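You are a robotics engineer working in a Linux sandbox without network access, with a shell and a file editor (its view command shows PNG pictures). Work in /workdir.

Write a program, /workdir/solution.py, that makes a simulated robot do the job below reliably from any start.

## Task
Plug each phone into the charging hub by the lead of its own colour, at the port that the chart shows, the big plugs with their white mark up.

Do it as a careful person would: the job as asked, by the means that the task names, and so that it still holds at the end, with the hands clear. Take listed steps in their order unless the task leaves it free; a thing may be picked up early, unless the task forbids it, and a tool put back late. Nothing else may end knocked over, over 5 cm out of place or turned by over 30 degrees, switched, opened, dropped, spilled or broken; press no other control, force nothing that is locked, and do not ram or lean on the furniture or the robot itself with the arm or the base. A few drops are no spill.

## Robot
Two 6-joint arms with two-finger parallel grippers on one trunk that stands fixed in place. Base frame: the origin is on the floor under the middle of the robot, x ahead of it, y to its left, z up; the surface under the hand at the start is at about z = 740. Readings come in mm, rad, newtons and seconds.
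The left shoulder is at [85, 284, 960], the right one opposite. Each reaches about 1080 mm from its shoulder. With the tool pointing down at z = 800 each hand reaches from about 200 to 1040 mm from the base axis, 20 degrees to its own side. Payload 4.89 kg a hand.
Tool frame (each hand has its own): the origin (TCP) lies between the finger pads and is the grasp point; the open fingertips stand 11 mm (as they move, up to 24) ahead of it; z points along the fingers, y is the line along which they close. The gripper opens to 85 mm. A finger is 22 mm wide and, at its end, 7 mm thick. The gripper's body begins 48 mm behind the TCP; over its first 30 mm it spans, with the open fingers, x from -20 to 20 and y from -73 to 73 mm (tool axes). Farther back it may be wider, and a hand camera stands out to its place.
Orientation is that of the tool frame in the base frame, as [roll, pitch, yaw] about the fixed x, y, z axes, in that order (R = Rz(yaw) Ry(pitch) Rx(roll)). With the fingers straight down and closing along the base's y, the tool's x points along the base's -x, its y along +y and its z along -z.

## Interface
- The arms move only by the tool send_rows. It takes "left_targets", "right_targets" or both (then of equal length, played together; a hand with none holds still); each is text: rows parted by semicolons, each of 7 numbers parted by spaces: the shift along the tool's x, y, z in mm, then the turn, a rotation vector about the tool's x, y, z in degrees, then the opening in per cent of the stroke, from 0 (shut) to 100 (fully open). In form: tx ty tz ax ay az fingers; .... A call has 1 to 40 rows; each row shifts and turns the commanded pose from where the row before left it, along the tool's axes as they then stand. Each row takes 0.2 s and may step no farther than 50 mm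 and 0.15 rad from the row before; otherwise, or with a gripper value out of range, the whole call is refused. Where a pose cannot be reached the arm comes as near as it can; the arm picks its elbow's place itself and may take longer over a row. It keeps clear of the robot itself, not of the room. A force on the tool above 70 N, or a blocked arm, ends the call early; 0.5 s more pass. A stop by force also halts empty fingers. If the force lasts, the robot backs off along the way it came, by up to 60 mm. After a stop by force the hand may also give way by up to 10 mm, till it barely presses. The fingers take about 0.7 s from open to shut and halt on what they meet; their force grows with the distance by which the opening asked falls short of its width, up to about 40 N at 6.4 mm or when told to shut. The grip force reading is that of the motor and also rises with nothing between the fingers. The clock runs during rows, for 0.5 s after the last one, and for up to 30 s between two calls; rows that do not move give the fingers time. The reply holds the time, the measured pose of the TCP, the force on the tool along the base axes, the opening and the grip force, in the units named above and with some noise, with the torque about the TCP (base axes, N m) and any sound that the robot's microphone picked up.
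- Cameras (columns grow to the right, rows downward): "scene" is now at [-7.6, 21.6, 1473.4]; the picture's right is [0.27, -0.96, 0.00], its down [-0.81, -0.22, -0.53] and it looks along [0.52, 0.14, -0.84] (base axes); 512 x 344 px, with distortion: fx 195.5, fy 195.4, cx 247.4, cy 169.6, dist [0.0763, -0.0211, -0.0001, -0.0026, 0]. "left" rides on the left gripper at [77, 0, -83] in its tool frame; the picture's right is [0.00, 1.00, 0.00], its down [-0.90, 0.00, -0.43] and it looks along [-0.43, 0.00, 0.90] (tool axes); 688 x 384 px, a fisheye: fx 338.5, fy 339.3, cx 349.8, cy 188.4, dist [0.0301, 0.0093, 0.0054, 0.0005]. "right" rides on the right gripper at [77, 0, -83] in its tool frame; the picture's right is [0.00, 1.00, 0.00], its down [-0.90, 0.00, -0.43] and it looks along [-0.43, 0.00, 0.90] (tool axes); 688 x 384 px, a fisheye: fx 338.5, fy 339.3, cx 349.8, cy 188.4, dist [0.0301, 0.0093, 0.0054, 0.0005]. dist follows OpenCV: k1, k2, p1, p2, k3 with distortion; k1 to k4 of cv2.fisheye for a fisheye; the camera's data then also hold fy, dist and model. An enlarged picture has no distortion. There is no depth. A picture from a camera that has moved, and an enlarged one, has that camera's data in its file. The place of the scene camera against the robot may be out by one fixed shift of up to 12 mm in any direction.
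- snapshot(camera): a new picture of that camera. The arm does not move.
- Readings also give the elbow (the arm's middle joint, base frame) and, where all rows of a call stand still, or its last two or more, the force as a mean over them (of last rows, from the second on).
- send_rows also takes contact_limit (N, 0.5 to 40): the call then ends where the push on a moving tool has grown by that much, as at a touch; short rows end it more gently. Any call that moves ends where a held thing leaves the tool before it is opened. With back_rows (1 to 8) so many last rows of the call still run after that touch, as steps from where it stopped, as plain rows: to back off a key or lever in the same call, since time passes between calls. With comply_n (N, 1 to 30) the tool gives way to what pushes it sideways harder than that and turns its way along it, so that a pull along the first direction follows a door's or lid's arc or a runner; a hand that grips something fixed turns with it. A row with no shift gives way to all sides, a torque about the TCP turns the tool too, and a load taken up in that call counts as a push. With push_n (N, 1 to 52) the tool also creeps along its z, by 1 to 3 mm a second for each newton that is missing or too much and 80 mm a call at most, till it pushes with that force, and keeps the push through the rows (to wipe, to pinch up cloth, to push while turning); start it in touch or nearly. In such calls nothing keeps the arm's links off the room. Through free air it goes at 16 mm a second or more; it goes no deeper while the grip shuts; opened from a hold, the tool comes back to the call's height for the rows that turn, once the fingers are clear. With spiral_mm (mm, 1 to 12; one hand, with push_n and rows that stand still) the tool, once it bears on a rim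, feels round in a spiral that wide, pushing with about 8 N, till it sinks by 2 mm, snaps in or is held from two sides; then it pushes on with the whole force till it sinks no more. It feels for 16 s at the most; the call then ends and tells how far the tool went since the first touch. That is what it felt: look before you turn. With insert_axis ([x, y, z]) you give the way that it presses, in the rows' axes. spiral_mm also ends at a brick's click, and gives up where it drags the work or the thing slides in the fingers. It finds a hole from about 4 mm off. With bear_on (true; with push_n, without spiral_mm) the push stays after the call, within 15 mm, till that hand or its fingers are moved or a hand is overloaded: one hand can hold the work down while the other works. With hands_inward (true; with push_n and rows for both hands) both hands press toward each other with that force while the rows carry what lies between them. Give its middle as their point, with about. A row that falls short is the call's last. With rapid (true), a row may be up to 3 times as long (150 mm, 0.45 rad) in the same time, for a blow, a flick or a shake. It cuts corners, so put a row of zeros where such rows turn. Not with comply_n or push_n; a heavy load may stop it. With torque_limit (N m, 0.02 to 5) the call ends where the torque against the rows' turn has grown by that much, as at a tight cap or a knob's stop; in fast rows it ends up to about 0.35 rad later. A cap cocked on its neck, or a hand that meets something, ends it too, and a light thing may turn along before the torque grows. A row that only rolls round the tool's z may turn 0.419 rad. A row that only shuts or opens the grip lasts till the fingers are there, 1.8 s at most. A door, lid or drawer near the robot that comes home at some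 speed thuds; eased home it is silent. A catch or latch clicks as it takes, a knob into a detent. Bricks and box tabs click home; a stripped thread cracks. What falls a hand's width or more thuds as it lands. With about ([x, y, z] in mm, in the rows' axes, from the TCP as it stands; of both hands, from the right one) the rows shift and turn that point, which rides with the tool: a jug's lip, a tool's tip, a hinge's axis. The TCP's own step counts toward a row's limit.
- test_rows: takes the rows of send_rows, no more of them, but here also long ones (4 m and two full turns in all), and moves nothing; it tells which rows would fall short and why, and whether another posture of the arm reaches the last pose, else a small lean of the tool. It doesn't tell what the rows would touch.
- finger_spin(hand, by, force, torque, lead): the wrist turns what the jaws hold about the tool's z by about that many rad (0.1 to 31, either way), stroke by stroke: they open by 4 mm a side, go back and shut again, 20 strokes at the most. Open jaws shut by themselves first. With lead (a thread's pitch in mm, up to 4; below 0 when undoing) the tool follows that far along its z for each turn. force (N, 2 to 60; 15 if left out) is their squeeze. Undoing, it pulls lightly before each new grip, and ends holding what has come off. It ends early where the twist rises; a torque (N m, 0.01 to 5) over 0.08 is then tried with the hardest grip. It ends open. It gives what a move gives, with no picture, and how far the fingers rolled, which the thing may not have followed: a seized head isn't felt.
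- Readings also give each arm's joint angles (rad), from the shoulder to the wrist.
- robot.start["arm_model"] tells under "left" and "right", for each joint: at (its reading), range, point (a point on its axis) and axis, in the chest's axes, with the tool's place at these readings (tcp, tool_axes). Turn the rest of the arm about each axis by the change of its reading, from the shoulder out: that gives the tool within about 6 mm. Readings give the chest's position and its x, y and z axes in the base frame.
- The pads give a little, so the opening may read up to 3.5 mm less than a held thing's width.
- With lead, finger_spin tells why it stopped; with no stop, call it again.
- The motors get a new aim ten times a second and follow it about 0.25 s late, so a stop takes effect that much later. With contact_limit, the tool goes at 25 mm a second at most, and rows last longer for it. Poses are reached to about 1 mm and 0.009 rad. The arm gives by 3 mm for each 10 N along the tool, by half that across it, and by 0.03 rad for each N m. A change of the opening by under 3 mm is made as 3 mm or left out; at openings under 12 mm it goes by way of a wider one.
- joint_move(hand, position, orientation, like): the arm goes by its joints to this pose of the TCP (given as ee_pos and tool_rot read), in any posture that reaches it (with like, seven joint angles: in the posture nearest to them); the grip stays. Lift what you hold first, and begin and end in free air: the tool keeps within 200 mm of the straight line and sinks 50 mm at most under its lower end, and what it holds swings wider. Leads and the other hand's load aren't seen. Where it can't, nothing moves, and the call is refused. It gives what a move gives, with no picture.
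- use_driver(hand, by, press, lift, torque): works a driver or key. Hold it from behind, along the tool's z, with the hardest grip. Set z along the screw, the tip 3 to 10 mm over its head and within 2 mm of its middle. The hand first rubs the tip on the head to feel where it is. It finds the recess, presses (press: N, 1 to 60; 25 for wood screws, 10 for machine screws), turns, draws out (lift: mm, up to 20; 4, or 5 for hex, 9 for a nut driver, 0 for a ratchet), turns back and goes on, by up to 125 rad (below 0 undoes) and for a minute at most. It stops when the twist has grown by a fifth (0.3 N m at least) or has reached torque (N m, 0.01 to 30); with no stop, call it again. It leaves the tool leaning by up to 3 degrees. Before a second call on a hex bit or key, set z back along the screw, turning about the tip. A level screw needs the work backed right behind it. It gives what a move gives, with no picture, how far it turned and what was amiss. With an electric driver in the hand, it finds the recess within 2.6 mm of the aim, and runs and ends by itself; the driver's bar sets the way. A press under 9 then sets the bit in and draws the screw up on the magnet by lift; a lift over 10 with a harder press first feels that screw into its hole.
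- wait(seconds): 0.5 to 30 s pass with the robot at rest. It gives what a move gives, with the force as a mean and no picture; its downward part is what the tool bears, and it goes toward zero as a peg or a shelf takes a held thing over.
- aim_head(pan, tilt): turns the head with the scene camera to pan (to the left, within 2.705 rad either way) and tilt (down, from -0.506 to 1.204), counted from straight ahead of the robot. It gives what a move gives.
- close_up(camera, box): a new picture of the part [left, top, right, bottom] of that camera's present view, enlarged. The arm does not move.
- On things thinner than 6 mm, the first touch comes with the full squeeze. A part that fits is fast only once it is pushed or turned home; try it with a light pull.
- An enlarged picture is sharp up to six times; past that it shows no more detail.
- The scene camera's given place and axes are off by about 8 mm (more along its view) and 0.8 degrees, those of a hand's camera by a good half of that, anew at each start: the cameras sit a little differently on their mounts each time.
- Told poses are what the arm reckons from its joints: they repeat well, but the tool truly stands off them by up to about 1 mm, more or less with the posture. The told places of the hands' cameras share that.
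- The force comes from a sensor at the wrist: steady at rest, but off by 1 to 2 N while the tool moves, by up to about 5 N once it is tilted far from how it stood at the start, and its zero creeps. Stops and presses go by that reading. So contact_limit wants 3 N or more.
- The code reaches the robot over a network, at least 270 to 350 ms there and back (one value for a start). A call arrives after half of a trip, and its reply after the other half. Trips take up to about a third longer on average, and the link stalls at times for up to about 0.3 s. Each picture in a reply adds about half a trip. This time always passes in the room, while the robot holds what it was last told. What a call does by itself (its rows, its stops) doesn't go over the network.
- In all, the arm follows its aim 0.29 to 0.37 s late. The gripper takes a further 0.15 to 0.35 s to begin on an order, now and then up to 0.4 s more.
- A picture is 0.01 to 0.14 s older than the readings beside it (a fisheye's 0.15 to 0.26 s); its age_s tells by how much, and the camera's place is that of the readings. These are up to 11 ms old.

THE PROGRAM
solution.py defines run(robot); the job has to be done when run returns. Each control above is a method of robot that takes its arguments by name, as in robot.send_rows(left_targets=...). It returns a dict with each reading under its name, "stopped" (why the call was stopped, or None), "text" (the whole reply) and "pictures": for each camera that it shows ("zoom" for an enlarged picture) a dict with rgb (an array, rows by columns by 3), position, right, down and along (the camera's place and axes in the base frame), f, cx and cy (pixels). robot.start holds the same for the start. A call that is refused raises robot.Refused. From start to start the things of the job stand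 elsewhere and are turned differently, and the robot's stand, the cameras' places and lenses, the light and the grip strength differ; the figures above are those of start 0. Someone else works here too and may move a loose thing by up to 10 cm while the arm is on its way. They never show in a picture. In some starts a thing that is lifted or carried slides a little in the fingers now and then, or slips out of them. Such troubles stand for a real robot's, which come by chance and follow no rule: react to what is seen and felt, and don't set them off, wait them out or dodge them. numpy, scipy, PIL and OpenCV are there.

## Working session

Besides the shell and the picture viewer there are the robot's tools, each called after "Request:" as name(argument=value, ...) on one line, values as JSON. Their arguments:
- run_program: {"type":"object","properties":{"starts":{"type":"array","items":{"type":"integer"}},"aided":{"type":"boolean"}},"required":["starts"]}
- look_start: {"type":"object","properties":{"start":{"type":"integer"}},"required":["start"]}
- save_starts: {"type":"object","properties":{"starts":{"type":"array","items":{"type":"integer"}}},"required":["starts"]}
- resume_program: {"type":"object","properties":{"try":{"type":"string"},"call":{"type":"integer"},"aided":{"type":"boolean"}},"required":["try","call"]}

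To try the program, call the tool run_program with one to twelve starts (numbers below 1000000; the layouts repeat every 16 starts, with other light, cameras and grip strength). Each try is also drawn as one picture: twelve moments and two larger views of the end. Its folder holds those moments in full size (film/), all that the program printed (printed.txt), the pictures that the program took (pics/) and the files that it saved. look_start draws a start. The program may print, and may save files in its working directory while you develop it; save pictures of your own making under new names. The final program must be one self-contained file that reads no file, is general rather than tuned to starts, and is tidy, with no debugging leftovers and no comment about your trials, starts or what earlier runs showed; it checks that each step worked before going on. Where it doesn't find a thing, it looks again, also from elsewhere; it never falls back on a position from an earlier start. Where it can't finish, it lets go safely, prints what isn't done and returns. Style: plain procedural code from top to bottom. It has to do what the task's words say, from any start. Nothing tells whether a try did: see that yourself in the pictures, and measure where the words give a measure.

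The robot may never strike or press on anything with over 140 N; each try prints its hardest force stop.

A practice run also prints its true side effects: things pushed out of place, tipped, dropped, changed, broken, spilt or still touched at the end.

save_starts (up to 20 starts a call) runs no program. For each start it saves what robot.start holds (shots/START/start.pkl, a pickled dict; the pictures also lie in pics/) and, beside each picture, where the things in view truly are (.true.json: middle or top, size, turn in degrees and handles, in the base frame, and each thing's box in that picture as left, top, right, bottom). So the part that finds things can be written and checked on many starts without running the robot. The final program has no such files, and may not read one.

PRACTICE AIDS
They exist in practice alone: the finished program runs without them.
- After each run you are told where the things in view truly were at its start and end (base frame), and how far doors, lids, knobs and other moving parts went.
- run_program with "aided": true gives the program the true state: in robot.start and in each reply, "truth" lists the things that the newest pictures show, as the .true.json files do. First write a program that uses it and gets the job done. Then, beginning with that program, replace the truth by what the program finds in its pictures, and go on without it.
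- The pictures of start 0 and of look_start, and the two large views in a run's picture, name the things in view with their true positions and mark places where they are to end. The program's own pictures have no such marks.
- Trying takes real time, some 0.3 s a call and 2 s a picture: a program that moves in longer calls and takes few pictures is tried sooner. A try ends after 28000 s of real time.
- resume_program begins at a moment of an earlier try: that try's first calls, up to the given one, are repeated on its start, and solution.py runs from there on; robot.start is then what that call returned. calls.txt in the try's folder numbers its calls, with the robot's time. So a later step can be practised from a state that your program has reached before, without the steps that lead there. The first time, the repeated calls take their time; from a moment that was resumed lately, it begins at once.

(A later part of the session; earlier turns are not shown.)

```bash
cd /workdir && ls && wc -l src/*.py && cat src/a_head.py src/d_move.py
```

```text
__pycache__
base.py
base2.py
build.sh
c0.npy
cal0.py
col.py
m1.py
m2.py
m3.py
mont.py
mont2.py
pics
pics.py
runs
shots
solution.py
src
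start0
t1.py
t2.py
t3.py
t4.py
t5.py
t6.py
t7.py
tile.py
v
  120 src/a_head.py
  212 src/b_see.py
  163 src/c_plug.py
  112 src/d_move.py
  110 src/e_setup.py
  167 src/f_find.py
  183 src/g_work.py
   87 src/h_plan.py
   91 src/z_dev.py
 1245 total
"""Plug each phone into the charging hub by the lead of its own colour.

The chart is read with the head camera. Each hand camera is calibrated on the
numbers on the hub. Then the plugs are moved one at a time: look at the socket,
look at the plug, grip it, carry it, measure it in the fingers, push it home.

Lengths are in mm and angles in degrees. A pose is a pair (point, axes), with
the axes as columns. A plug's x axis runs toward its tongue and its z axis
through the white mark. The row frame has its origin on the mat under the
hub's middle socket, x into the sockets and y to the left.
"""
from collections import Counter
from itertools import combinations, permutations, product

import cv2
import numpy as np
from scipy.ndimage import binary_fill_holes, binary_opening, label as label_parts, map_coordinates
from scipy.optimize import least_squares, linear_sum_assignment
from scipy.spatial.transform import Rotation

HANDS = ("left", "right")
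SIDE = {"left": 1, "right": -1}
UP = np.array([0.0, 0.0, 1.0])
FINGERS_DOWN = np.diag([-1.0, 1.0, -1.0])
TIP_AHEAD = 23.8          # fingertips ahead of the TCP, nearly shut
FINGER_WIDTH = 22.0
FINGER_THICKNESS = 7.0
STROKE = 85.0
ARM_AXIS = np.array([60.0, 420.0, 0.0])
REACH = 890.0             # from an arm's first axis to its wrist
PARKING = np.array([420.0, 520.0, 1060.0])
TRAVEL_HEIGHT = 85.0      # of the fingertips over the mat
CARRY_HEIGHT = 60.0
GRIP_BACK = {"big": 2.0, "small": 2.5}  # the pads' middle behind the plug's

MOST_TRIES = 9            # at one plug
MOST_STEPS = 45

# Where a plug is aimed in turn, to the left of and above the socket's middle.
AIMS = ((0, 0.4), (0, 1.4), (0, -0.9), (1.3, 0.4), (-1.3, 0.4))
SURVEY_SHIFTS = ((0, 0, 0), (-40, 120, 20), (-40, -120, 20), (40, 0, -40))

# Yaw and pitch of the tool, and the camera's distance from the hub's numbers.
CALIBRATION_VIEWS = ((0, 5, 260), (30, 20, 220), (25, 42, 200), (0, 45, 190), (-30, 25, 220), (-25, 0, 230),
                     (0, 25, 200), (15, 5, 240), (-20, 42, 220), (0, 15, 280))

# Hue from, hue to, least saturation.
COLOURS = {"red": (-25, 15, 0.45), "orange": (15, 38, 0.58), "yellow": (38, 70, 0.45),
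           "blue": (195, 245, 0.42), "purple": (250, 310, 0.30)}
LABEL = {name: i + 1 for i, name in enumerate(COLOURS)}
MAT_TINT = np.array([0.70, 1.0, 0.81])
MAT_HEIGHT = 740.0

HUB_HEIGHT = 56.3
PORT_PITCH = 36.0
DIGITS_BEHIND = 17.5      # numbers on the hub's top, behind its face
SOCKET_HEIGHT = 32.3
PHONE_TOP = 37.8
PHONE_HALF = (71.0, 35.0)

# Half sizes of the body, length of the tongue, half sizes of the tongue and of the socket's rim.
PLUGS = {"big": {"half": np.array([13.0, 8.5, 4.55]), "tongue": 9.0, "blade": (6.0, 2.2), "rim": (7.0, 3.15)},
         "small": {"half": np.array([12.0, 6.5, 4.05]), "tongue": 6.6, "blade": (4.15, 1.3), "rim": (5.15, 2.25)}}
MATE = {"big": "small", "small": "big"}
EDGE_RADIUS = 2.1
SLEEVE = (9.0, 3.43, 2.6)  # length and radii of the sleeve behind the body
CORD_RADIUS = 2.0
CORD_LENGTH = 370.0
MARK_HALF = (6.05, 3.03)
OUTLINE_STEP = 0.5


# ---------------------------------------------------------------- geometry

def axes_of(yaw=0.0, pitch=0.0, roll=0.0):
    """Axes whose x is turned left by yaw and raised by pitch."""
    return Rotation.from_euler("ZYX", [yaw, -pitch, roll], degrees=True).as_matrix()


def angles_of(axes):
    yaw, pitch, roll = Rotation.from_matrix(axes).as_euler("ZYX", degrees=True)
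    return yaw, -pitch, roll


def wrapped(angle):
    return (angle + 180.0) % 360.0 - 180.0


def unit(vector):
    return vector / np.linalg.norm(vector)


def chained(outer, inner):
    return outer[0] + outer[1] @ inner[0], outer[1] @ inner[1]


def inverse(pose):
    return -pose[1].T @ pose[0], pose[1].T


def from_frame(pose, points):
    return pose[0] + np.asarray(points, float) @ pose[1].T


def to_frame(pose, points):
    return (np.asarray(points, float) - pose[0]) @ pose[1]


def nudged(pose, change):
    """The pose shifted and turned (rotation vector, degrees) along its own axes."""
    turn = Rotation.from_rotvec(change[3:6], degrees=True).as_matrix()
    return chained(pose, (np.asarray(change[:3], float), turn))


def grid_of(half_x, half_y, step):
    """Plane coordinates of a picture that has x upward and y to the left."""
    x = -np.arange(-round(half_x / step), round(half_x / step) + 1) * step
    y = -np.arange(-round(half_y / step), round(half_y / step) + 1) * step
    return np.stack(np.broadcast_arrays(x[:, None], y[None, :], 0.0), axis=-1)


# ---------------------------------------------------------------- moving and looking

class Stuck(Exception):
    """The job cannot go on."""


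def tool_pose(readings, hand):
    return np.array(readings[hand + "_ee_pos"], float), Rotation.from_euler("xyz", readings[hand + "_tool_rot"]).as_matrix()


def between(start, end, share):
    turn = Rotation.from_matrix(start[1].T @ end[1]).as_rotvec(degrees=True)
    return nudged(start, share * np.r_[to_frame(start, end[0]), turn])


def keep_reply(job, reply):
    job["readings"] = reply
    job["heard"] += [line[6:] for line in reply["text"].splitlines() if line.startswith("heard:")]


def move(job, hand, goals, opening=None, step=40.0, rest=2, **limits):
    """Take the TCP through the goals on straight lines. Gives the reason if it was stopped."""
    if opening is not None:
        job["opening"][hand] = 100 * opening / STROKE
    path = [job["aim"][hand]]
    for goal in goals:
        start = path[-1]
        turn = Rotation.from_matrix(start[1].T @ goal[1]).magnitude()
        count = int(max(np.linalg.norm(goal[0] - start[0]) / step, turn / 0.12)) + 1
        path += [between(start, goal, (i + 1) / count) for i in range(count)]
    path += [path[-1]] * rest
    for first in range(0, len(path) - 1, 40):
        part = path[first:first + 41]
        rows = [[*to_frame(a, b[0]), *Rotation.from_matrix(a[1].T @ b[1]).as_rotvec(degrees=True), job["opening"][hand]]
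                for a, b in zip(part, part[1:])]
        text = ";".join(" ".join(f"{number:.4f}" for number in row) for row in rows)
        keep_reply(job, job["robot"].send_rows(**{hand + "_targets": text}, **limits))
        reached = tool_pose(job["readings"], hand)
        if job["readings"]["stopped"]:
            line = [between(a, b, share) for a, b in zip(part, part[1:]) for share in np.linspace(0, 1, 41)]
            job["aim"][hand] = min(line, key=lambda pose: np.linalg.norm(pose[0] - reached[0]) + 30 * np.linalg.norm(pose[1] - reached[1]))
            return job["readings"]["stopped"]
        job["aim"][hand] = part[-1]
    if np.linalg.norm(job["readings"][hand + "_ft_force"]) < 4:
        job["aim"][hand] = between(path[-1], reached, 0.3)
    return None


def raised(pose, height):
    return np.array([*pose[0][:2], max(pose[0][2], height)]), pose[1]


def travel(job, hand, goal, opening=None):
    """Take the empty hand to a pose, well above everything on the table."""
    if job["working"] not in (None, hand):
        park(job, job["working"])
    job["working"] = hand
    height = job["row"][0][2] + TRAVEL_HEIGHT + TIP_AHEAD
    start = job["aim"][hand]
    if start[0][2] < height - 5 and np.linalg.norm((goal[0] - start[0])[:2]) > 10:
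        move(job, hand, [raised(start, height)], rest=0)
    stop = move(job, hand, [raised(goal, height), goal], opening)
    miss = np.linalg.norm(tool_pose(job["readings"], hand)[0] - goal[0])
    if stop or miss > 8:
        job["aim"][hand] = tool_pose(job["readings"], hand)
    return not stop and miss <= 8


def park(job, hand):
    travel(job, hand, (PARKING * [1, SIDE[hand], 1], FINGERS_DOWN), STROKE)
    job["working"] = None


def reach_needed(hand, pose):
    """How far from the arm's first axis its wrist has to be."""
    return np.linalg.norm((pose[0] - 140 * pose[1][:, 2] - ARM_AXIS * [1, SIDE[hand], 1])[:2])


def put_camera(job, hand, point, yaw=0.0, pitch=0.0):
    """Bring the hand's camera to a point, with the fingers open and leaning forward by pitch."""
    axes = job["row"][1] @ axes_of(yaw, pitch) @ FINGERS_DOWN
    return travel(job, hand, (point - axes @ job["camera"][hand][0], axes), STROKE)


def enlarge(job, camera, box):
    reply = job["robot"].close_up(camera=camera, box=[int(edge) for edge in box])
    return view_of(reply["pictures"]["zoom"], job["mount"][camera])


def look(job, hand, point, half):
    """An enlarged view from the hand's camera of what lies within half of a point."""
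    lens = job["robot"].start["pictures"][hand]
    ray = to_frame(nudged(chained(tool_pose(job["readings"], hand), job["camera"][hand]), job["mount"][hand]), point)
    angle = np.arccos(unit(ray)[2])
    middle = lens["f"] * angle * (1 + lens["dist"][0] * angle ** 2) * unit(ray[:2]) + [lens["cx"], lens["cy"]]
    size = np.array(lens["rgb"].shape[1::-1])
    reach = min(lens["f"] * np.arctan(half / np.linalg.norm(ray)), size.min() / 2)
    middle = np.clip(middle, reach, size - reach)
    return enlarge(job, hand, [*(middle - reach), *(middle + reach)])


def new_job(robot):
    start = robot.start
    return {"robot": robot, "readings": start, "heard": [], "working": None,
            "row": (np.array([600.0, 0.0, MAT_HEIGHT]), np.eye(3)),
            "aim": {hand: tool_pose(start, hand) for hand in HANDS},
            "opening": dict.fromkeys(HANDS, 100.0),
            "camera": {hand: chained(inverse(tool_pose(start, hand)), camera_pose(start["pictures"][hand])) for hand in HANDS},
            "mount": {camera: np.zeros(6) for camera in ("scene", *HANDS)},
            "sockets": {}, "measured": {}, "seated": {}, "loose": {},
            "tries": Counter(), "refused": {}, "searches": 0}
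```

```bash
cd /workdir && cat src/f_find.py src/g_work.py
```

```text
# ---------------------------------------------------------------- finding the loose plugs

def seated_pose(socket, kind):
    return nudged(socket, [-PLUGS[kind]["half"][0], 0, 0, 0, 0, 0])


def mate_of(plug):
    return plug[0], MATE[plug[1]]


def survey(job, hand):
    """Map the leads on the mat from above, and note where the loose plugs lie."""
    row = job["row"]
    plane, grid = nudged(row, [-175, -30, 4.5, 0, 0, 0]), grid_of(190, 470, 1.0)
    labels, free, white = (np.zeros(grid.shape[:2], np.uint8) for _ in range(3))
    fixed = [from_frame(row, box_corners([1, -420, 0], [150, 420, PHONE_TOP + 2]))]
    fixed += [from_frame(seated_pose(job["sockets"][plug], plug[1]), box_corners([-18, -11, -6], [14, 11, 6]))
              for plug in job["seated"]]
    aside = SURVEY_SHIFTS[job["searches"] % len(SURVEY_SHIFTS)]
    put_camera(job, hand, from_frame(row, [-170, 30 * SIDE[hand] - 20, 450]) + aside, pitch=-15)
    for left in (290, -290, 0):
        view = look(job, hand, from_frame(plane, [0, left, 0]), 215)
        for piece in fixed:
            cv2.fillConvexPoly(view["labels"], cv2.convexHull(np.int32(project(view, piece))), 0)
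        pale = np.uint8(view["rgb"].min(axis=2) > 0.7 * view["rgb"].max(axis=2))
        for whole, image in ((labels, view["labels"]), (free, view["mat"]), (white, pale)):
            part, covered = flattened(view, image, plane, grid)
            whole[covered] = part[covered]
    job["map"] = plane, grid, labels, cv2.morphologyEx(free, cv2.MORPH_CLOSE, np.ones((3, 3)))
    known, job["loose"] = job["loose"], {}
    for colour in COLOURS:
        kinds = [kind for kind in PLUGS if (colour, kind) not in job["seated"]]
        poses = [pose for _, pose in spot_plugs(labels, colour, plane, grid, len(kinds))] if kinds else []
        likeness = np.zeros((len(poses), len(kinds)))
        for (i, pose), (j, kind) in product(enumerate(poses), enumerate(kinds)):
            x, y, _ = np.moveaxis(abs(to_frame(pose, from_frame(plane, grid))), -1, 0)
            marked = white[(x < 7) & (y < 6)].sum() > 15
            stayed = (colour, kind) in known and np.linalg.norm((known[colour, kind][0] - pose[0])[:2]) < 15
            likeness[i, j] = 2 * (marked == (kind == "big")) + 3 * stayed
        for i, j in zip(*linear_sum_assignment(-likeness)):
            job["loose"][colour, kinds[j]] = poses[i]


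def inspect(job, hand, colour, near):
    """Look closely at the plug near a pose. Gives its kind, its pose and the view from above, or None."""
    across = near[1][:, 1] * (1 if near[1][:, 1] @ [-1, 0.3 * SIDE[hand], 0] > 0 else -1)
    put_camera(job, hand, near[0] + 200 * UP, pitch=-14)
    above = look(job, hand, from_frame(near, [-12, 0, 0]), 66)
    for aside in (100 * across, -80 * across, -90 * near[1][:, 0]):
        put_camera(job, hand, near[0] + 190 * UP + aside, pitch=-14 - max(aside[0], 0) / 8)
        found = measure_plug([above, look(job, hand, near[0], 50)], colour, near[0])
        if found:
            return *found, above
    return None


def is_seated(job, hand, plug):
    """Whether the plug is seen to sit all the way in its socket."""
    home = seated_pose(job["measured"].get((hand, plug), job["sockets"][plug]), plug[1])
    for aside in (0, 45, -45):
        put_camera(job, hand, from_frame(home, [-12, aside, 175]), pitch=-10)
        view = look(job, hand, from_frame(home, [-6, 0, 0]), 36)
        face = from_frame(home, box_corners([PLUGS[plug[1]]["half"][0] - 0.5, -40, -10], [60, 40, 10]))
        outline = outline_near(view, plug[0], home[0], [face])
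        if len(outline) > 40:
            pose, explained = fit_plug([view], [outline], plug[1], home, [3, 2, 1, 2, 2, 3])
            if explained > 30:
                return to_frame(home, pose[0])[0] > -1.8 and (plug[1] == "small" or mark_shows(view, pose))
    return False


# ---------------------------------------------------------------- where to take hold and where to lay down

def hits_row(job, hold, opening):
    """Whether the links above the fingers would meet the hub, a phone or a seated plug."""
    level = hold[0], axes_of(angles_of(hold[1])[0])
    if to_frame(job["row"], from_frame(level, grid_of(12, opening / 2 + 26, 2.0)))[..., 0].max() > -2:
        return True
    fingers = from_frame(level, grid_of(12, opening / 2 + 16, 2.0))
    return any((abs(to_frame(job["sockets"][plug], fingers)[..., :2]) < [34, 9]).all(axis=-1).any() for plug in job["seated"])


def body_holds(kind, pose):
    """Ways to take a plug by its body: by its sides, or by its faces where it stands on edge."""
    yaw, pitch, roll = angles_of(pose[1])
    on_edge = 33 < abs(roll) < 147
    turn = 90 * np.sign(roll) if on_edge else 180 * round(roll / 180)
    lean = np.clip(roll - turn, -12, 12) * (abs(roll - turn) > 5)
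    axes = axes_of(yaw, np.clip(pitch, -25, 25), lean)
    span = 2 * abs(to_frame((pose[0], axes), from_frame(pose, plug_pieces(kind)[0]))).max(axis=0)
    ready = turn == 0 and abs(pitch) < 30
    return [{"pose": (from_frame(pose, [along, 0, 0]), axes), "opening": span[1] + play, "depth": span[2] / 2 + 2.5,
             "width": 2 * PLUGS[kind]["half"][2 if on_edge else 1], "turn": turn, "ready": ready and -9 < along < 0}
            for alongs in ((-GRIP_BACK[kind], -4.5, -6.5, -8.5), (2, -12, 7, -16, 12, 16))
            for play in (7, 4.5) for along in alongs]


def cord_holds(job, own, plane, grid):
    """Ways to take a lead by its cord, from the plug backward; own is the lead's picture in the plug's plane."""
    holds, point, heading = [], np.array([-21.0, 0.0, 0.0]), 0.0
    points = grid[own]
    for _ in range(14):
        ahead = to_frame((point, axes_of(heading)), points)
        ahead = ahead[(abs(ahead[:, :2] + [4, 0]) < [2, 5]).all(axis=1)]
        aside = ahead[:, 1].mean() if len(ahead) > 20 else 0.0
        point, heading = from_frame((point, axes_of(heading)), [-4, aside, 0]), heading - 5 * aside
        pose = chained(plane, (point, axes_of(heading)))
        if len(ahead) > 20:
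            holds.append({"pose": pose, "opening": 14.0, "depth": to_frame(job["row"], pose[0])[2] + 3,
                          "width": None, "turn": 0, "ready": False})
    return holds


def choose_hold(job, plug, pose, view):
    """The best way to take the plug with no other cord under or between the fingers."""
    colour, kind = plug
    size = pixel_size(view, pose[0])
    itself = np.zeros_like(view["labels"])
    for piece in plug_pieces(kind)[:2]:
        cv2.fillConvexPoly(itself, cv2.convexHull(np.int32(project(view, from_frame(pose, piece)))), 1)
    itself = cv2.dilate(itself, np.ones((2 * int(1.5 / size) + 1,) * 2)) & (view["labels"] == LABEL[colour])
    plane, grid = (pose[0], axes_of(angles_of(pose[1])[0])), grid_of(90, 60, 0.5)
    labels, _ = flattened(view, np.where(itself, 0, view["labels"]).astype(np.uint8), plane, grid)
    own = labels == LABEL[colour]
    cord = cord_holds(job, own, plane, grid)
    strand = np.zeros_like(own)
    for point in [[-21, 0, 0]] + [to_frame(plane, hold["pose"][0]) for hold in cord]:
        strand |= np.linalg.norm(grid - point, axis=-1) < 5
    others = grid[(labels > 0) & ~(own & strand)]
    holds = body_holds(kind, pose) + cord[:-3]
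    for hold in holds:
        level = to_frame(plane, hold["pose"][0]) * [1, 1, 0], plane[1].T @ axes_of(angles_of(hold["pose"][1])[0])
        x, y, _ = to_frame(level, others).T
        covered = (abs(x) < FINGER_WIDTH / 2 + 1) & (abs(y) < hold["opening"] / 2 + FINGER_THICKNESS + 0.5)
        hold["blocked"] = max(covered.sum() / 4 - 6, 0) + 1000 * hits_row(job, hold["pose"], hold["opening"])
        tip = PLUGS[kind]["half"][0] + PLUGS[kind]["tongue"]
        over = (x > 0) & (others[:, 0] < tip + 4) & (abs(others[:, 1]) < PLUGS[kind]["half"][1] + 3)
        hold["back_out"] = min(tip + 12 - others[over, 0].min(), 55) if over.sum() > 20 else 0.0
    for spot in job["refused"].get(plug, []):
        for hold in holds:
            hold["blocked"] += 40 * (np.linalg.norm(hold["pose"][0] - spot) < 5)
    return min(holds, key=lambda hold: hold["blocked"])


def free_place(job, plug, start, mates):
    """A clear place on the mat for a plug, on its own side of its mate's places and within the cord's reach.

    A lead lies untwisted with its big plug to the left of its small one. Gives the cost and the pose, or None.
    """
    plane, grid, _, free = job["map"]
    free = free | (np.linalg.norm(from_frame(plane, grid) - start, axis=-1) < 17)
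    room = cv2.distanceTransform(np.pad(np.uint8(free), 1), cv2.DIST_L2, 5)[1:-1, 1:-1]
    side = 1 if plug[1] == "big" else -1
    best = None
    for x, y in product(range(-230, -89, 10), range(-440, 381, 10)):
        point = from_frame(job["row"], [x, y, PLUGS[plug[1]]["half"][2]])
        apart = [to_frame((mate, job["row"][1]), point) for mate in mates]
        if any(side * offset[1] < 50 or np.linalg.norm(offset) > 290 for offset in apart):
            continue
        pose = point, job["row"][1] @ axes_of(side * np.clip((abs(apart[0][1]) - 90) * 0.35, 0, 70))
        pixels = grid[0, 0, :2] - to_frame(plane, from_frame(pose, [[-14, 0, 0], [0, 0, 0], [14, 0, 0]]))[:, :2]
        cost = 12 * max(30 - map_coordinates(room, pixels.T, order=1).min(), 0) + 0.3 * np.linalg.norm(point - start)
        cost += max(-170 - x, 0) + 0.5 * max(np.linalg.norm(apart[0]) - 220, 0)
        if best is None or cost < best[0]:
            best = cost, pose
    return best

# ---------------------------------------------------------------- gripping and plugging in

def tool_at(hold, depth):
    """The tool's pose with the fingertips this far below a point of a lead."""
    return chained(hold, (UP * (TIP_AHEAD - depth), FINGERS_DOWN))


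def rise(job, hand):
    move(job, hand, [nudged(job["aim"][hand], [0, 0, -24, 0, 0, 0])], step=8, rest=0)
    move(job, hand, [raised(job["aim"][hand], job["row"][0][2] + TRAVEL_HEIGHT + TIP_AHEAD)], step=20, rest=0)


def let_go(job, hand):
    """Take the load off the arm, open the fingers a little and rise."""
    move(job, hand, [tool_pose(job["readings"], hand)], step=4, rest=1)
    move(job, hand, [], max(job["readings"][hand + "_width"] + 7, 14), rest=5)
    rise(job, hand)


def grip(job, hand, plug, pose, hold):
    """Take the lead as the hold says. Gives the plug's pose in the tool frame, or None."""
    place = hold["pose"]
    if not travel(job, hand, tool_at(place, -34), hold["opening"]):
        return None
    if hold["width"]:
        view = look(job, hand, pose[0], 34)
        seen = measure_held(view, *plug, tool_pose(job["readings"], hand), hold["opening"], pose)
        if seen is None or np.linalg.norm(seen[0] - pose[0]) > 4:
            return None
        place, pose = (place[0] + seen[0] - pose[0], place[1]), (seen[0], pose[1])
    if not move(job, hand, [tool_at(place, hold["depth"] - 13)], step=12, rest=0, contact_limit=4):
        move(job, hand, [tool_at(place, hold["depth"])], step=2.5, rest=0, contact_limit=3.5)
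    move(job, hand, [nudged(job["aim"][hand], [0, 0, -0.6, 0, 0, 0])], rest=1)
    depth = TIP_AHEAD - to_frame(place, tool_pose(job["readings"], hand)[0])[2]
    if depth < (1.0 if hold["ready"] else -1.5):
        job["refused"].setdefault(plug, []).append(place[0])
        rise(job, hand)
        return None
    move(job, hand, [], 0, rest=7)
    width = job["readings"][hand + "_width"]
    if not (abs(width - hold["width"]) < 1.6 if hold["width"] else 1.5 < width < 8):
        job["refused"].setdefault(plug, []).append(place[0])
        let_go(job, hand)
        return None
    held = chained(inverse(tool_pose(job["readings"], hand)), pose)
    if not hold["width"]:
        return held
    return held[0] * [1, 0, 1], FINGERS_DOWN @ axes_of(0, angles_of(pose[1])[1] - angles_of(place[1])[1], hold["turn"])


def carry(job, hand, goal, back_out=0.0):
    """Carry what is held over the leads till the tool is at the goal. Gives the reason if it was stopped."""
    height = job["row"][0][2] + CARRY_HEIGHT + TIP_AHEAD
    start = job["aim"][hand]
    back = start[0] + 1.5 * UP + back_out * unit(start[1][:, 0] * [1, 1, 0]), start[1]
    return move(job, hand, [back, raised(back, height), raised(goal, height), goal], step=20, contact_limit=8)


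def still_held(job, hand, width):
    return abs(job["readings"][hand + "_width"] - width) < 2


def lay_down(job, hand, plug, held, place, back_out=0.0):
    """Lay the held plug on a place, turned as far toward lying flat as the tool can lean, and let go."""
    roll = angles_of(FINGERS_DOWN @ held[1])[2]
    if plug[1] == "small":
        roll = wrapped(2 * roll) / 2
    if abs(roll) > 135:
        lean = 78 if job["tries"][plug] % 4 < 2 else -78
    else:
        lean = -np.clip(roll, -55, 55) * (abs(roll) > 25)
    axes = place[1] @ axes_of(roll=lean) @ axes_of(-angles_of(FINGERS_DOWN @ held[1])[0]) @ FINGERS_DOWN
    goal = place[0] - axes @ held[0], axes
    stop = carry(job, hand, (goal[0] + (12 + 0.5 * abs(lean)) * UP, axes), back_out)
    if stop:
        here = job["aim"][hand]
        goal = np.array([*here[0][:2], goal[0][2]]), here[1]
    move(job, hand, [goal], step=4, rest=0, contact_limit=3.5)
    move(job, hand, [(job["aim"][hand][0] + (0.5 + 0.08 * abs(lean)) * UP, job["aim"][hand][1])], rest=1)
    let_go(job, hand)


def held_pose(job, hand, plug, held):
    """The held plug's pose in the tool frame as the camera shows it now; None if it cannot be plugged in so."""
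    tool = tool_pose(job["readings"], hand)
    expected = chained(tool, held)
    view = look(job, hand, from_frame(expected, [-3, 0, 0]), 30)
    pose = measure_held(view, *plug, tool, job["readings"][hand + "_width"], expected)
    if pose is None or plug[1] == "big" and not mark_shows(view, pose):
        return None
    point, axes = chained(inverse(tool), pose)
    pitch = angles_of(FINGERS_DOWN @ axes)[1]
    if PLUGS[plug[1]]["half"][0] - point[0] < FINGER_WIDTH / 2 + 1 or abs(pitch) > 15:
        return None
    return point, FINGERS_DOWN @ axes_of(pitch=pitch)


def tool_for(plug, held, socket, depth, aside=(0, 0)):
    """The tool's pose with the held plug's tip this deep in the socket."""
    tip = PLUGS[plug[1]]["half"][0] + PLUGS[plug[1]]["tongue"]
    return chained(nudged(socket, [depth - tip, *aside, 0, 0, 0]), inverse(held))


def push_home(job, hand, plug, held, socket, aside, inside=False):
    """Push the held plug into its socket, gently at first. Tells whether it went home."""
    tongue = PLUGS[plug[1]]["tongue"]
    if not inside:
        before = tool_for(plug, held, socket, -3, aside)
        move(job, hand, [before], step=6)
        aside = aside + 0.7 * ((before[0] - tool_pose(job["readings"], hand)[0]) @ socket[1])[1:]
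        move(job, hand, [tool_for(plug, held, socket, -2, aside)], rest=0)
    job["heard"].clear()
    for force, least in ((14, 0.8), (26, 2.5), (38, tongue - 1)):
        move(job, hand, [tool_for(plug, held, socket, tongue + 3 + 0.35 * force, aside)], step=1.2, rest=1, contact_limit=force)
        depth = (tool_pose(job["readings"], hand)[0] - tool_for(plug, held, socket, 0)[0]) @ socket[1][:, 0]
        if any("snap" in sound for sound in job["heard"]):
            return True
        if depth < least:
            move(job, hand, [tool_for(plug, held, socket, -14, aside)], step=3)
            return False
    return True


def plug_in(job, hand, plug, held, socket, back_out):
    """Carry the held plug to its socket and push it home. Tells whether it went home."""
    width = job["readings"][hand + "_width"]
    if carry(job, hand, tool_for(plug, held, socket, -14), back_out):
        return False
    for aside in AIMS:
        held = still_held(job, hand, width) and held_pose(job, hand, plug, held)
        if not held:
            return False
        if push_home(job, hand, plug, held, socket, np.array(aside)):
            return True
    return False


def best_hand(*poses):
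    return min(HANDS, key=lambda hand: max(reach_needed(hand, tool_at(pose, 0)) for pose in poses))


def mate_places(job, plug):
    mate = mate_of(plug)
    if mate in job["seated"]:
        return [job["sockets"][mate][0]]
    return [job["loose"].get(mate, job["sockets"][mate])[0]]


def handle(job, plug, place):
    """Take up a plug and plug it in, or lay it on the place if one is given. Gives the hand that did it.

    A plug that cannot be taken in a way fit for plugging in is laid on a clear place instead.
    """
    near = job["loose"][plug]
    hand = best_hand(near, place or job["sockets"][plug])
    socket = None if place else measure_socket(job, hand, plug)
    found = inspect(job, hand, plug[0], near)
    if found is None:
        return hand
    kind, pose, view = found
    if kind != plug[1]:
        job["loose"][plug] = job["loose"].get(mate_of(plug), job["sockets"][plug])
        job["loose"][mate_of(plug)] = pose
        return hand
    hold = choose_hold(job, plug, pose, view)
    held = grip(job, hand, plug, pose, hold)
    if held is None:
        return hand
    width = job["readings"][hand + "_width"]
    if socket and hold["ready"]:
        if plug_in(job, hand, plug, held, socket, hold["back_out"]):
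            let_go(job, hand)
            if is_seated(job, hand, plug):
                job["seated"][plug] = hand
            return hand
        hold["back_out"] = 0.0
    if still_held(job, hand, width):
        place = place or (free_place(job, plug, pose[0], mate_places(job, plug)) or (0, pose))[1]
        lay_down(job, hand, plug, held, place, hold["back_out"])
    else:
        let_go(job, hand)
    return hand
```

```bash
cd /workdir && cat src/h_plan.py src/z_dev.py src/e_setup.py
```

```text
# ---------------------------------------------------------------- the order of work

def finished_cord(job, colour):
    """Roughly where a lead's cord will lie once both of its plugs are in."""
    big, small = (to_frame(job["row"], job["sockets"][colour, kind][0])[1] for kind in PLUGS)
    share = np.linspace(0, 1, 60)
    depth = 35 + 0.85 * np.sqrt(max(CORD_LENGTH ** 2 - (big - small) ** 2, 0)) / 2 * np.sin(np.pi * share)
    left = big + (small - big) * (share - 0.5 * np.sin(2 * np.pi * share) / (2 * np.pi))
    return from_frame(job["row"], np.c_[-depth, left, 0 * share])


def crowding(job, cord, colour):
    """How much these points of a cord are in the way of a lead's loose plugs."""
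    poses = [job["loose"][colour, kind] for kind in PLUGS if (colour, kind) in job["loose"]]
    gaps = [np.linalg.norm((cord - pose[0])[:, :2], axis=1).min(initial=1000) for pose in poses]
    return sum(1 / (1 + (gap / 26) ** 4) for gap in gaps)


def next_lead(job, colours):
    """The lead to take on next, so that the fewest cords lie over plugs that are still to be picked up."""
    plane, grid, labels, _ = job["map"]
    cost = {(first, later): crowding(job, finished_cord(job, first), later)
            + 0.7 * crowding(job, from_frame(plane, grid[labels == LABEL[later]]), first)
            for first, later in permutations(colours, 2)}
    return min(permutations(colours), key=lambda order: sum(cost[pair] for pair in combinations(order, 2)))[0]


def next_step(job):
    """The plug to move next, and where to lay it if not into its socket; None if no plug is left to try.

    A lead's first plug goes in so that its cord is pulled open: crossing it over would roll the other plug.
    """
    plugs = [plug for plug in job["loose"] if plug in job["sockets"] and job["tries"][plug] < MOST_TRIES]
    if not plugs:
        return None
    fewest = min(job["tries"][plug] // 3 for plug in plugs)
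    plugs = [plug for plug in plugs if job["tries"][plug] // 3 == fewest]
    for plug in plugs:
        if mate_of(plug) not in job["loose"] or mate_of(plug) not in job["sockets"] or job["tries"][mate_of(plug)] >= MOST_TRIES:
            return plug, None
    colour = next_lead(job, [colour for colour in COLOURS if any(plug[0] == colour for plug in plugs)])
    big, small = (colour, "big"), (colour, "small")
    opened = {big: to_frame(job["sockets"][big], job["loose"][small][0])[1] * -1,
              small: to_frame(job["sockets"][small], job["loose"][big][0])[1]}
    for plug in (small, big):
        if opened[plug] > 30:
            return plug, None
    places = {plug: free_place(job, plug, job["loose"][plug][0], [job["loose"][mate_of(plug)][0], job["sockets"][mate_of(plug)][0]])
              for plug in (big, small)}
    places = {plug: place for plug, place in places.items() if place}
    if not places:
        return big, None
    plug = min(places, key=lambda plug: places[plug][0] + 100 * job["tries"][plug])
    return plug, places[plug][1]


def plug_all(job):
    hand = "right"
    for _ in range(MOST_STEPS):
        if len(job["seated"]) == len(job["sockets"]):
            return
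        survey(job, hand)
        step = next_step(job)
        if step is None:
            job["searches"] += 1
            if job["searches"] > 4:
                return
            continue
        job["tries"][step[0]] += 1
        hand = handle(job, *step)


def run(robot):
    job = new_job(robot)
    for hand in HANDS:
        park(job, hand)
    find_hub(job)
    for hand in HANDS:
        glyphs = calibrate(job, hand)
    find_phones(job)
    park(job, job["working"])
    find_ports(job, glyphs)
    plug_all(job)
    survey(job, job["working"])
    park(job, job["working"])
    print("not done", [p for p in job["sockets"] if p not in job["seated"]])

# ================= development tail
import time as _time, pickle as _pickle, traceback as _tb
np.set_printoptions(precision=1, suppress=True, linewidth=200)
_LOG = open("dev.txt", "w")
_J = {}
def _p(*a):
    t = _J["job"]["readings"]["time"] if "job" in _J else 0
    print("%6.1f" % t, *a, file=_LOG, flush=True)
def _fmt(x):
    if isinstance(x, tuple) and len(x) == 2 and isinstance(x[1], np.ndarray) and x[1].shape == (3, 3):
        ax = x[1] if x[1][2, 2] > -0.3 or x[1][1, 1] < 0 else FINGERS_DOWN @ x[1]
        p = x[0] if abs(x[0][2]) < 100 or "job" not in _J else to_frame(_J["job"]["row"], x[0])
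        return "<%s %s>" % (p, np.array(angles_of(ax)))
    if isinstance(x, dict):
        return "{..}" if "rgb" in x or "robot" in x else "{" + ", ".join("%s:%s" % (_fmt(k), _fmt(v)) for k, v in x.items()) + "}"
    if isinstance(x, (tuple, list)):
        return "(" + " ".join(_fmt(i) for i in x) + ")"
    if isinstance(x, float):
        return "%.2f" % x
    if isinstance(x, np.ndarray) and x.size > 12:
        return "[..]"
    return str(x)
def _wrap(name, pre=False):
    if name not in globals():
        return
    f = globals()[name]
    def g(*a, **k):
        if pre:
            _p(">>", name, _fmt(a[1:]))
        r = f(*a, **k)
        _p("  ", name, _fmt([x for x in a if isinstance(x, str) or isinstance(x, tuple) and isinstance(x[0], str)]), "->", _fmt(r))
        return r
    globals()[name] = g
for _n in ("measure_socket", "inspect", "grip", "carry", "held_pose", "push_home", "choose_hold", "is_seated", "feel_in", "plug_in"):
    _wrap(_n)
for _n in ("lay_down", "handle"):
    _wrap(_n, True)
_move = move
def move(job, hand, goals, opening=None, **k):
    r = _move(job, hand, goals, opening, **k)
    R = job["readings"]
    if k.get("contact_limit", 0) > 9 or r or opening == 0 or k.get("step", 40) == 6:
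        t = tool_pose(R, hand)
        _p("       mv", hand[0], to_frame(job["row"], t[0]), "err", (t[0] - goals[-1][0]) if goals else "", "F", np.array(R[hand + "_ft_force"]), "w", R[hand + "_width"], k.get("contact_limit"), (r or "").replace("the force on the tool changed by as much as was asked; the commanded pose now lies on the row's line, as far along as the tool got", "limit")[:90], [l for l in R["text"].splitlines() if l.startswith("heard")] or "")
    elif "heard" in R["text"]:
        _p("       heard", [l for l in R["text"].splitlines() if l.startswith("heard")])
    return r
_new_job = new_job
def new_job(robot):
    _J["job"] = _new_job(robot)
    _J["n"] = 0; _J["views"] = []
    return _J["job"]
_enlarge = enlarge
def enlarge(job, camera, box):
    v = _enlarge(job, camera, box)
    _J["views"].append({"cam": camera, "told": v["told"], "pose": v["pose"], "f": v["f"], "centre": v["centre"], "time": job["readings"]["time"],
                        "tool": None if camera == "scene" else tool_pose(job["readings"], camera), "width": job["readings"].get(camera + "_width")})
    _p("       pic", len(_J["views"]) - 1)
    return v
_calibrate = calibrate
def calibrate(job, hand):
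    r = _calibrate(job, hand)
    _p("calibrated", hand, np.round(job["mount"][hand], 2).tolist(), job["row"][0], "%.2f" % angles_of(job["row"][1])[0])
    return r
_survey = survey
def survey(job, *a, **k):
    r = _survey(job, *a, **k)
    plane, grid, lab = job["map"][:3]
    im = np.array([[40, 40, 40], [0, 0, 255], [0, 140, 255], [0, 255, 255], [255, 80, 0], [255, 0, 160]], np.uint8)[lab]
    h, w = (np.array(lab.shape) - 1) // 2
    for plug, p in job["loose"].items():
        px = [(int(w - a[1]), int(h - a[0])) for a in to_frame(plane, [p[0], p[0] + p[1][:, 0] * 25])]
        cv2.line(im, px[0], px[1], (255, 255, 255), 1); cv2.putText(im, plug[1][0].upper(), (px[0][0] + 10, px[0][1]), 0, .5, (255, 255, 255))
    for plug in job["seated"]:
        a = to_frame(plane, job["sockets"][plug][0])
        cv2.putText(im, plug[0][0].upper(), (int(w - a[1]) - 5, 14), 0, .5, (255, 255, 255))
    cv2.putText(im, "%d t=%.0f" % (_J["n"], job["readings"]["time"]), (5, im.shape[0] - 8), 0, .7, (255, 255, 255), 2)
    cv2.imwrite("map_%02d.png" % _J["n"], im)
    _p("survey", _J["n"], " ".join("%s.%s%s" % (k[0][:3], k[1][0], np.r_[to_frame(job["row"], p[0])[:2], angles_of(p[1])[0]].round().astype(int)) for k, p in job["loose"].items()))
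    _J["n"] += 1
    return r
_run = run
def run(robot):
    try:
        _run(robot)
    except Exception:
        _p(_tb.format_exc()); print(_tb.format_exc()[-600:])
    job = _J["job"]
    _pickle.dump({"views": _J["views"], **{k: job[k] for k in ("row", "sockets", "mount", "measured", "camera")}}, open("dev.pkl", "wb"))
    print("time", job["readings"]["time"], "seated", len(job["seated"]), "tries", {k[0][:3] + "." + k[1][0]: v for k, v in job["tries"].items() if v > 1})

# ---------------------------------------------------------------- getting to know the table

def head_view(job, pan, tilt, box):
    """An enlarged view from the head; the box is in focal lengths from the picture's middle."""
    keep_reply(job, job["robot"].aim_head(pan=pan, tilt=tilt))
    lens = job["robot"].start["pictures"]["scene"]
    return enlarge(job, "scene", np.array(box) * lens["f"] + [lens["cx"], lens["cy"]] * 2)


def digits_plane(row):
    return nudged(row, [DIGITS_BEHIND, 0, HUB_HEIGHT, 0, 0, 0])


def row_under(digits):
    return nudged(digits, [-DIGITS_BEHIND, 0, -HUB_HEIGHT, 0, 0, 0])


def find_hub(job):
    """Rough pose of the row frame, from the head."""
    for pan, tilt in ((0, 0.9), (0.3, 0.85), (-0.3, 0.85), (0, 0.7), (0, 1.1)):
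        view = head_view(job, pan, tilt, [-0.62, -0.5, 0.62, 0.35])
        digits = find_digits(view, digits_plane(job["row"]), (220, 400), range(-24, 25, 4))
        if digits is not None:
            job["row"] = row_under(digits)
            return
    raise Stuck("the hub was not found")


def calibrate(job, hand):
    """Find how the hand's camera sits on its mount, and the row frame. Gives the shapes of the hub's numbers."""
    views, sightings, feet, glyphs = [], [], [], None
    for yaw, pitch, distance in CALIBRATION_VIEWS:
        plane = digits_plane(job["row"])
        put_camera(job, hand, plane[0] + plane[1] @ axes_of(yaw, pitch + 12) @ UP * distance, yaw, pitch)
        view = look(job, hand, plane[0], 135)
        plane = find_digits(view, plane, (40, 45), range(-6, 7, 2))
        digits = plane and hub_digits(view, plane)
        if not digits:
            continue
        if not views:
            job["row"], glyphs = row_under(plane), [glyph for _, _, glyph in digits]
        views.append(view)
        sightings.append(np.array([middle for middle, _, _ in digits]))
        feet.append(np.array([foot for _, foot, _ in digits]))
        if len(views) >= 6:
            mount, middles, misfit = fit_mount(views, sightings)
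            if misfit < 0.3:
                job["mount"][hand] = mount
                corrected = [dict(view, pose=nudged(view["told"], mount)) for view in views]
                ends = [crossing(corrected, [ray_point(old, new, points[i]) for old, new, points in zip(views, corrected, feet)])[0]
                        for i in (0, 4)]
                left = ends[0] - ends[1]
                job["row"] = row_under((middles.mean(axis=0), axes_of(np.degrees(np.arctan2(-left[0], left[1])))))
                return glyphs
    raise Stuck(f"the {hand} camera could not be calibrated on the hub")


def ray_point(old, new, point):
    """Where a point that was found in a view lies once that view's pose is corrected."""
    return from_frame(new["pose"], to_frame(old["pose"], point))


def find_ports(job, glyphs):
    """Read the chart and note which socket of the hub each big plug belongs in."""
    head = job["robot"].start["pictures"]["scene"]["position"]
    for behind, height, half in ((200, 150, 0.33), (200, 170, 0.25), (250, 150, 0.42), (150, 120, 0.3), (300, 200, 0.5)):
        ray = from_frame(job["row"], [behind, 0, height]) - head
        pan, tilt = np.arctan2(ray[1], ray[0]), np.arctan2(-ray[2], np.hypot(ray[0], ray[1]))
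        ports = read_chart(head_view(job, float(pan), float(tilt), np.array([-1, -0.68, 1, 0.68]) * half), glyphs)
        if ports:
            print("Chart:", ", ".join(f"{colour} to port {port + 1}" for colour, port in ports.items()))
            for colour, port in ports.items():
                job["sockets"][colour, "big"] = nudged(job["row"], [0, (2 - port) * PORT_PITCH, SOCKET_HEIGHT, 0, 0, 0])
            return
    raise Stuck("the chart could not be read")


def find_phones(job):
    """Note the socket of each colour's phone."""
    for hand, left, height in (("right", -230, 330), ("left", 190, 330), ("left", 0, 400), ("left", 330, 380), ("right", -330, 380)):
        put_camera(job, hand, from_frame(job["row"], [-20, left, height]))
        view = look(job, hand, from_frame(job["row"], [60, left, PHONE_TOP]), 190)
        for colour in COLOURS:
            socket = job["sockets"].get((colour, "small")) or find_phone(view, colour, job["row"])
            if socket is not None:
                job["sockets"][colour, "small"] = socket
        if all((colour, "small") in job["sockets"] for colour in COLOURS):
            return


def measure_socket(job, hand, plug):
    """Exact pose of a plug's socket as this hand sees it, or None."""
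    if (hand, plug) in job["measured"]:
        return job["measured"][hand, plug]
    socket = job["sockets"][plug]
    views, rims = [], []
    for offset in ([-125, 40, 150], [-125, -40, 150], [-140, 0, 130], [-110, 65, 160], [-110, -65, 160]):
        put_camera(job, hand, from_frame(socket, offset), pitch=12)
        view = look(job, hand, socket[0], 28)
        rim = find_rim(view, socket, plug[1], 9)
        for other, other_rim in zip(views, rims):
            point, miss = crossing([view, other], [rim, other_rim]) if rim is not None else (None, np.inf)
            if miss < 0.5 and np.linalg.norm(point - socket[0]) < 8:
                job["measured"][hand, plug] = point, socket[1]
                return point, socket[1]
        if rim is not None:
            views.append(view)
            rims.append(rim)
    return None
```

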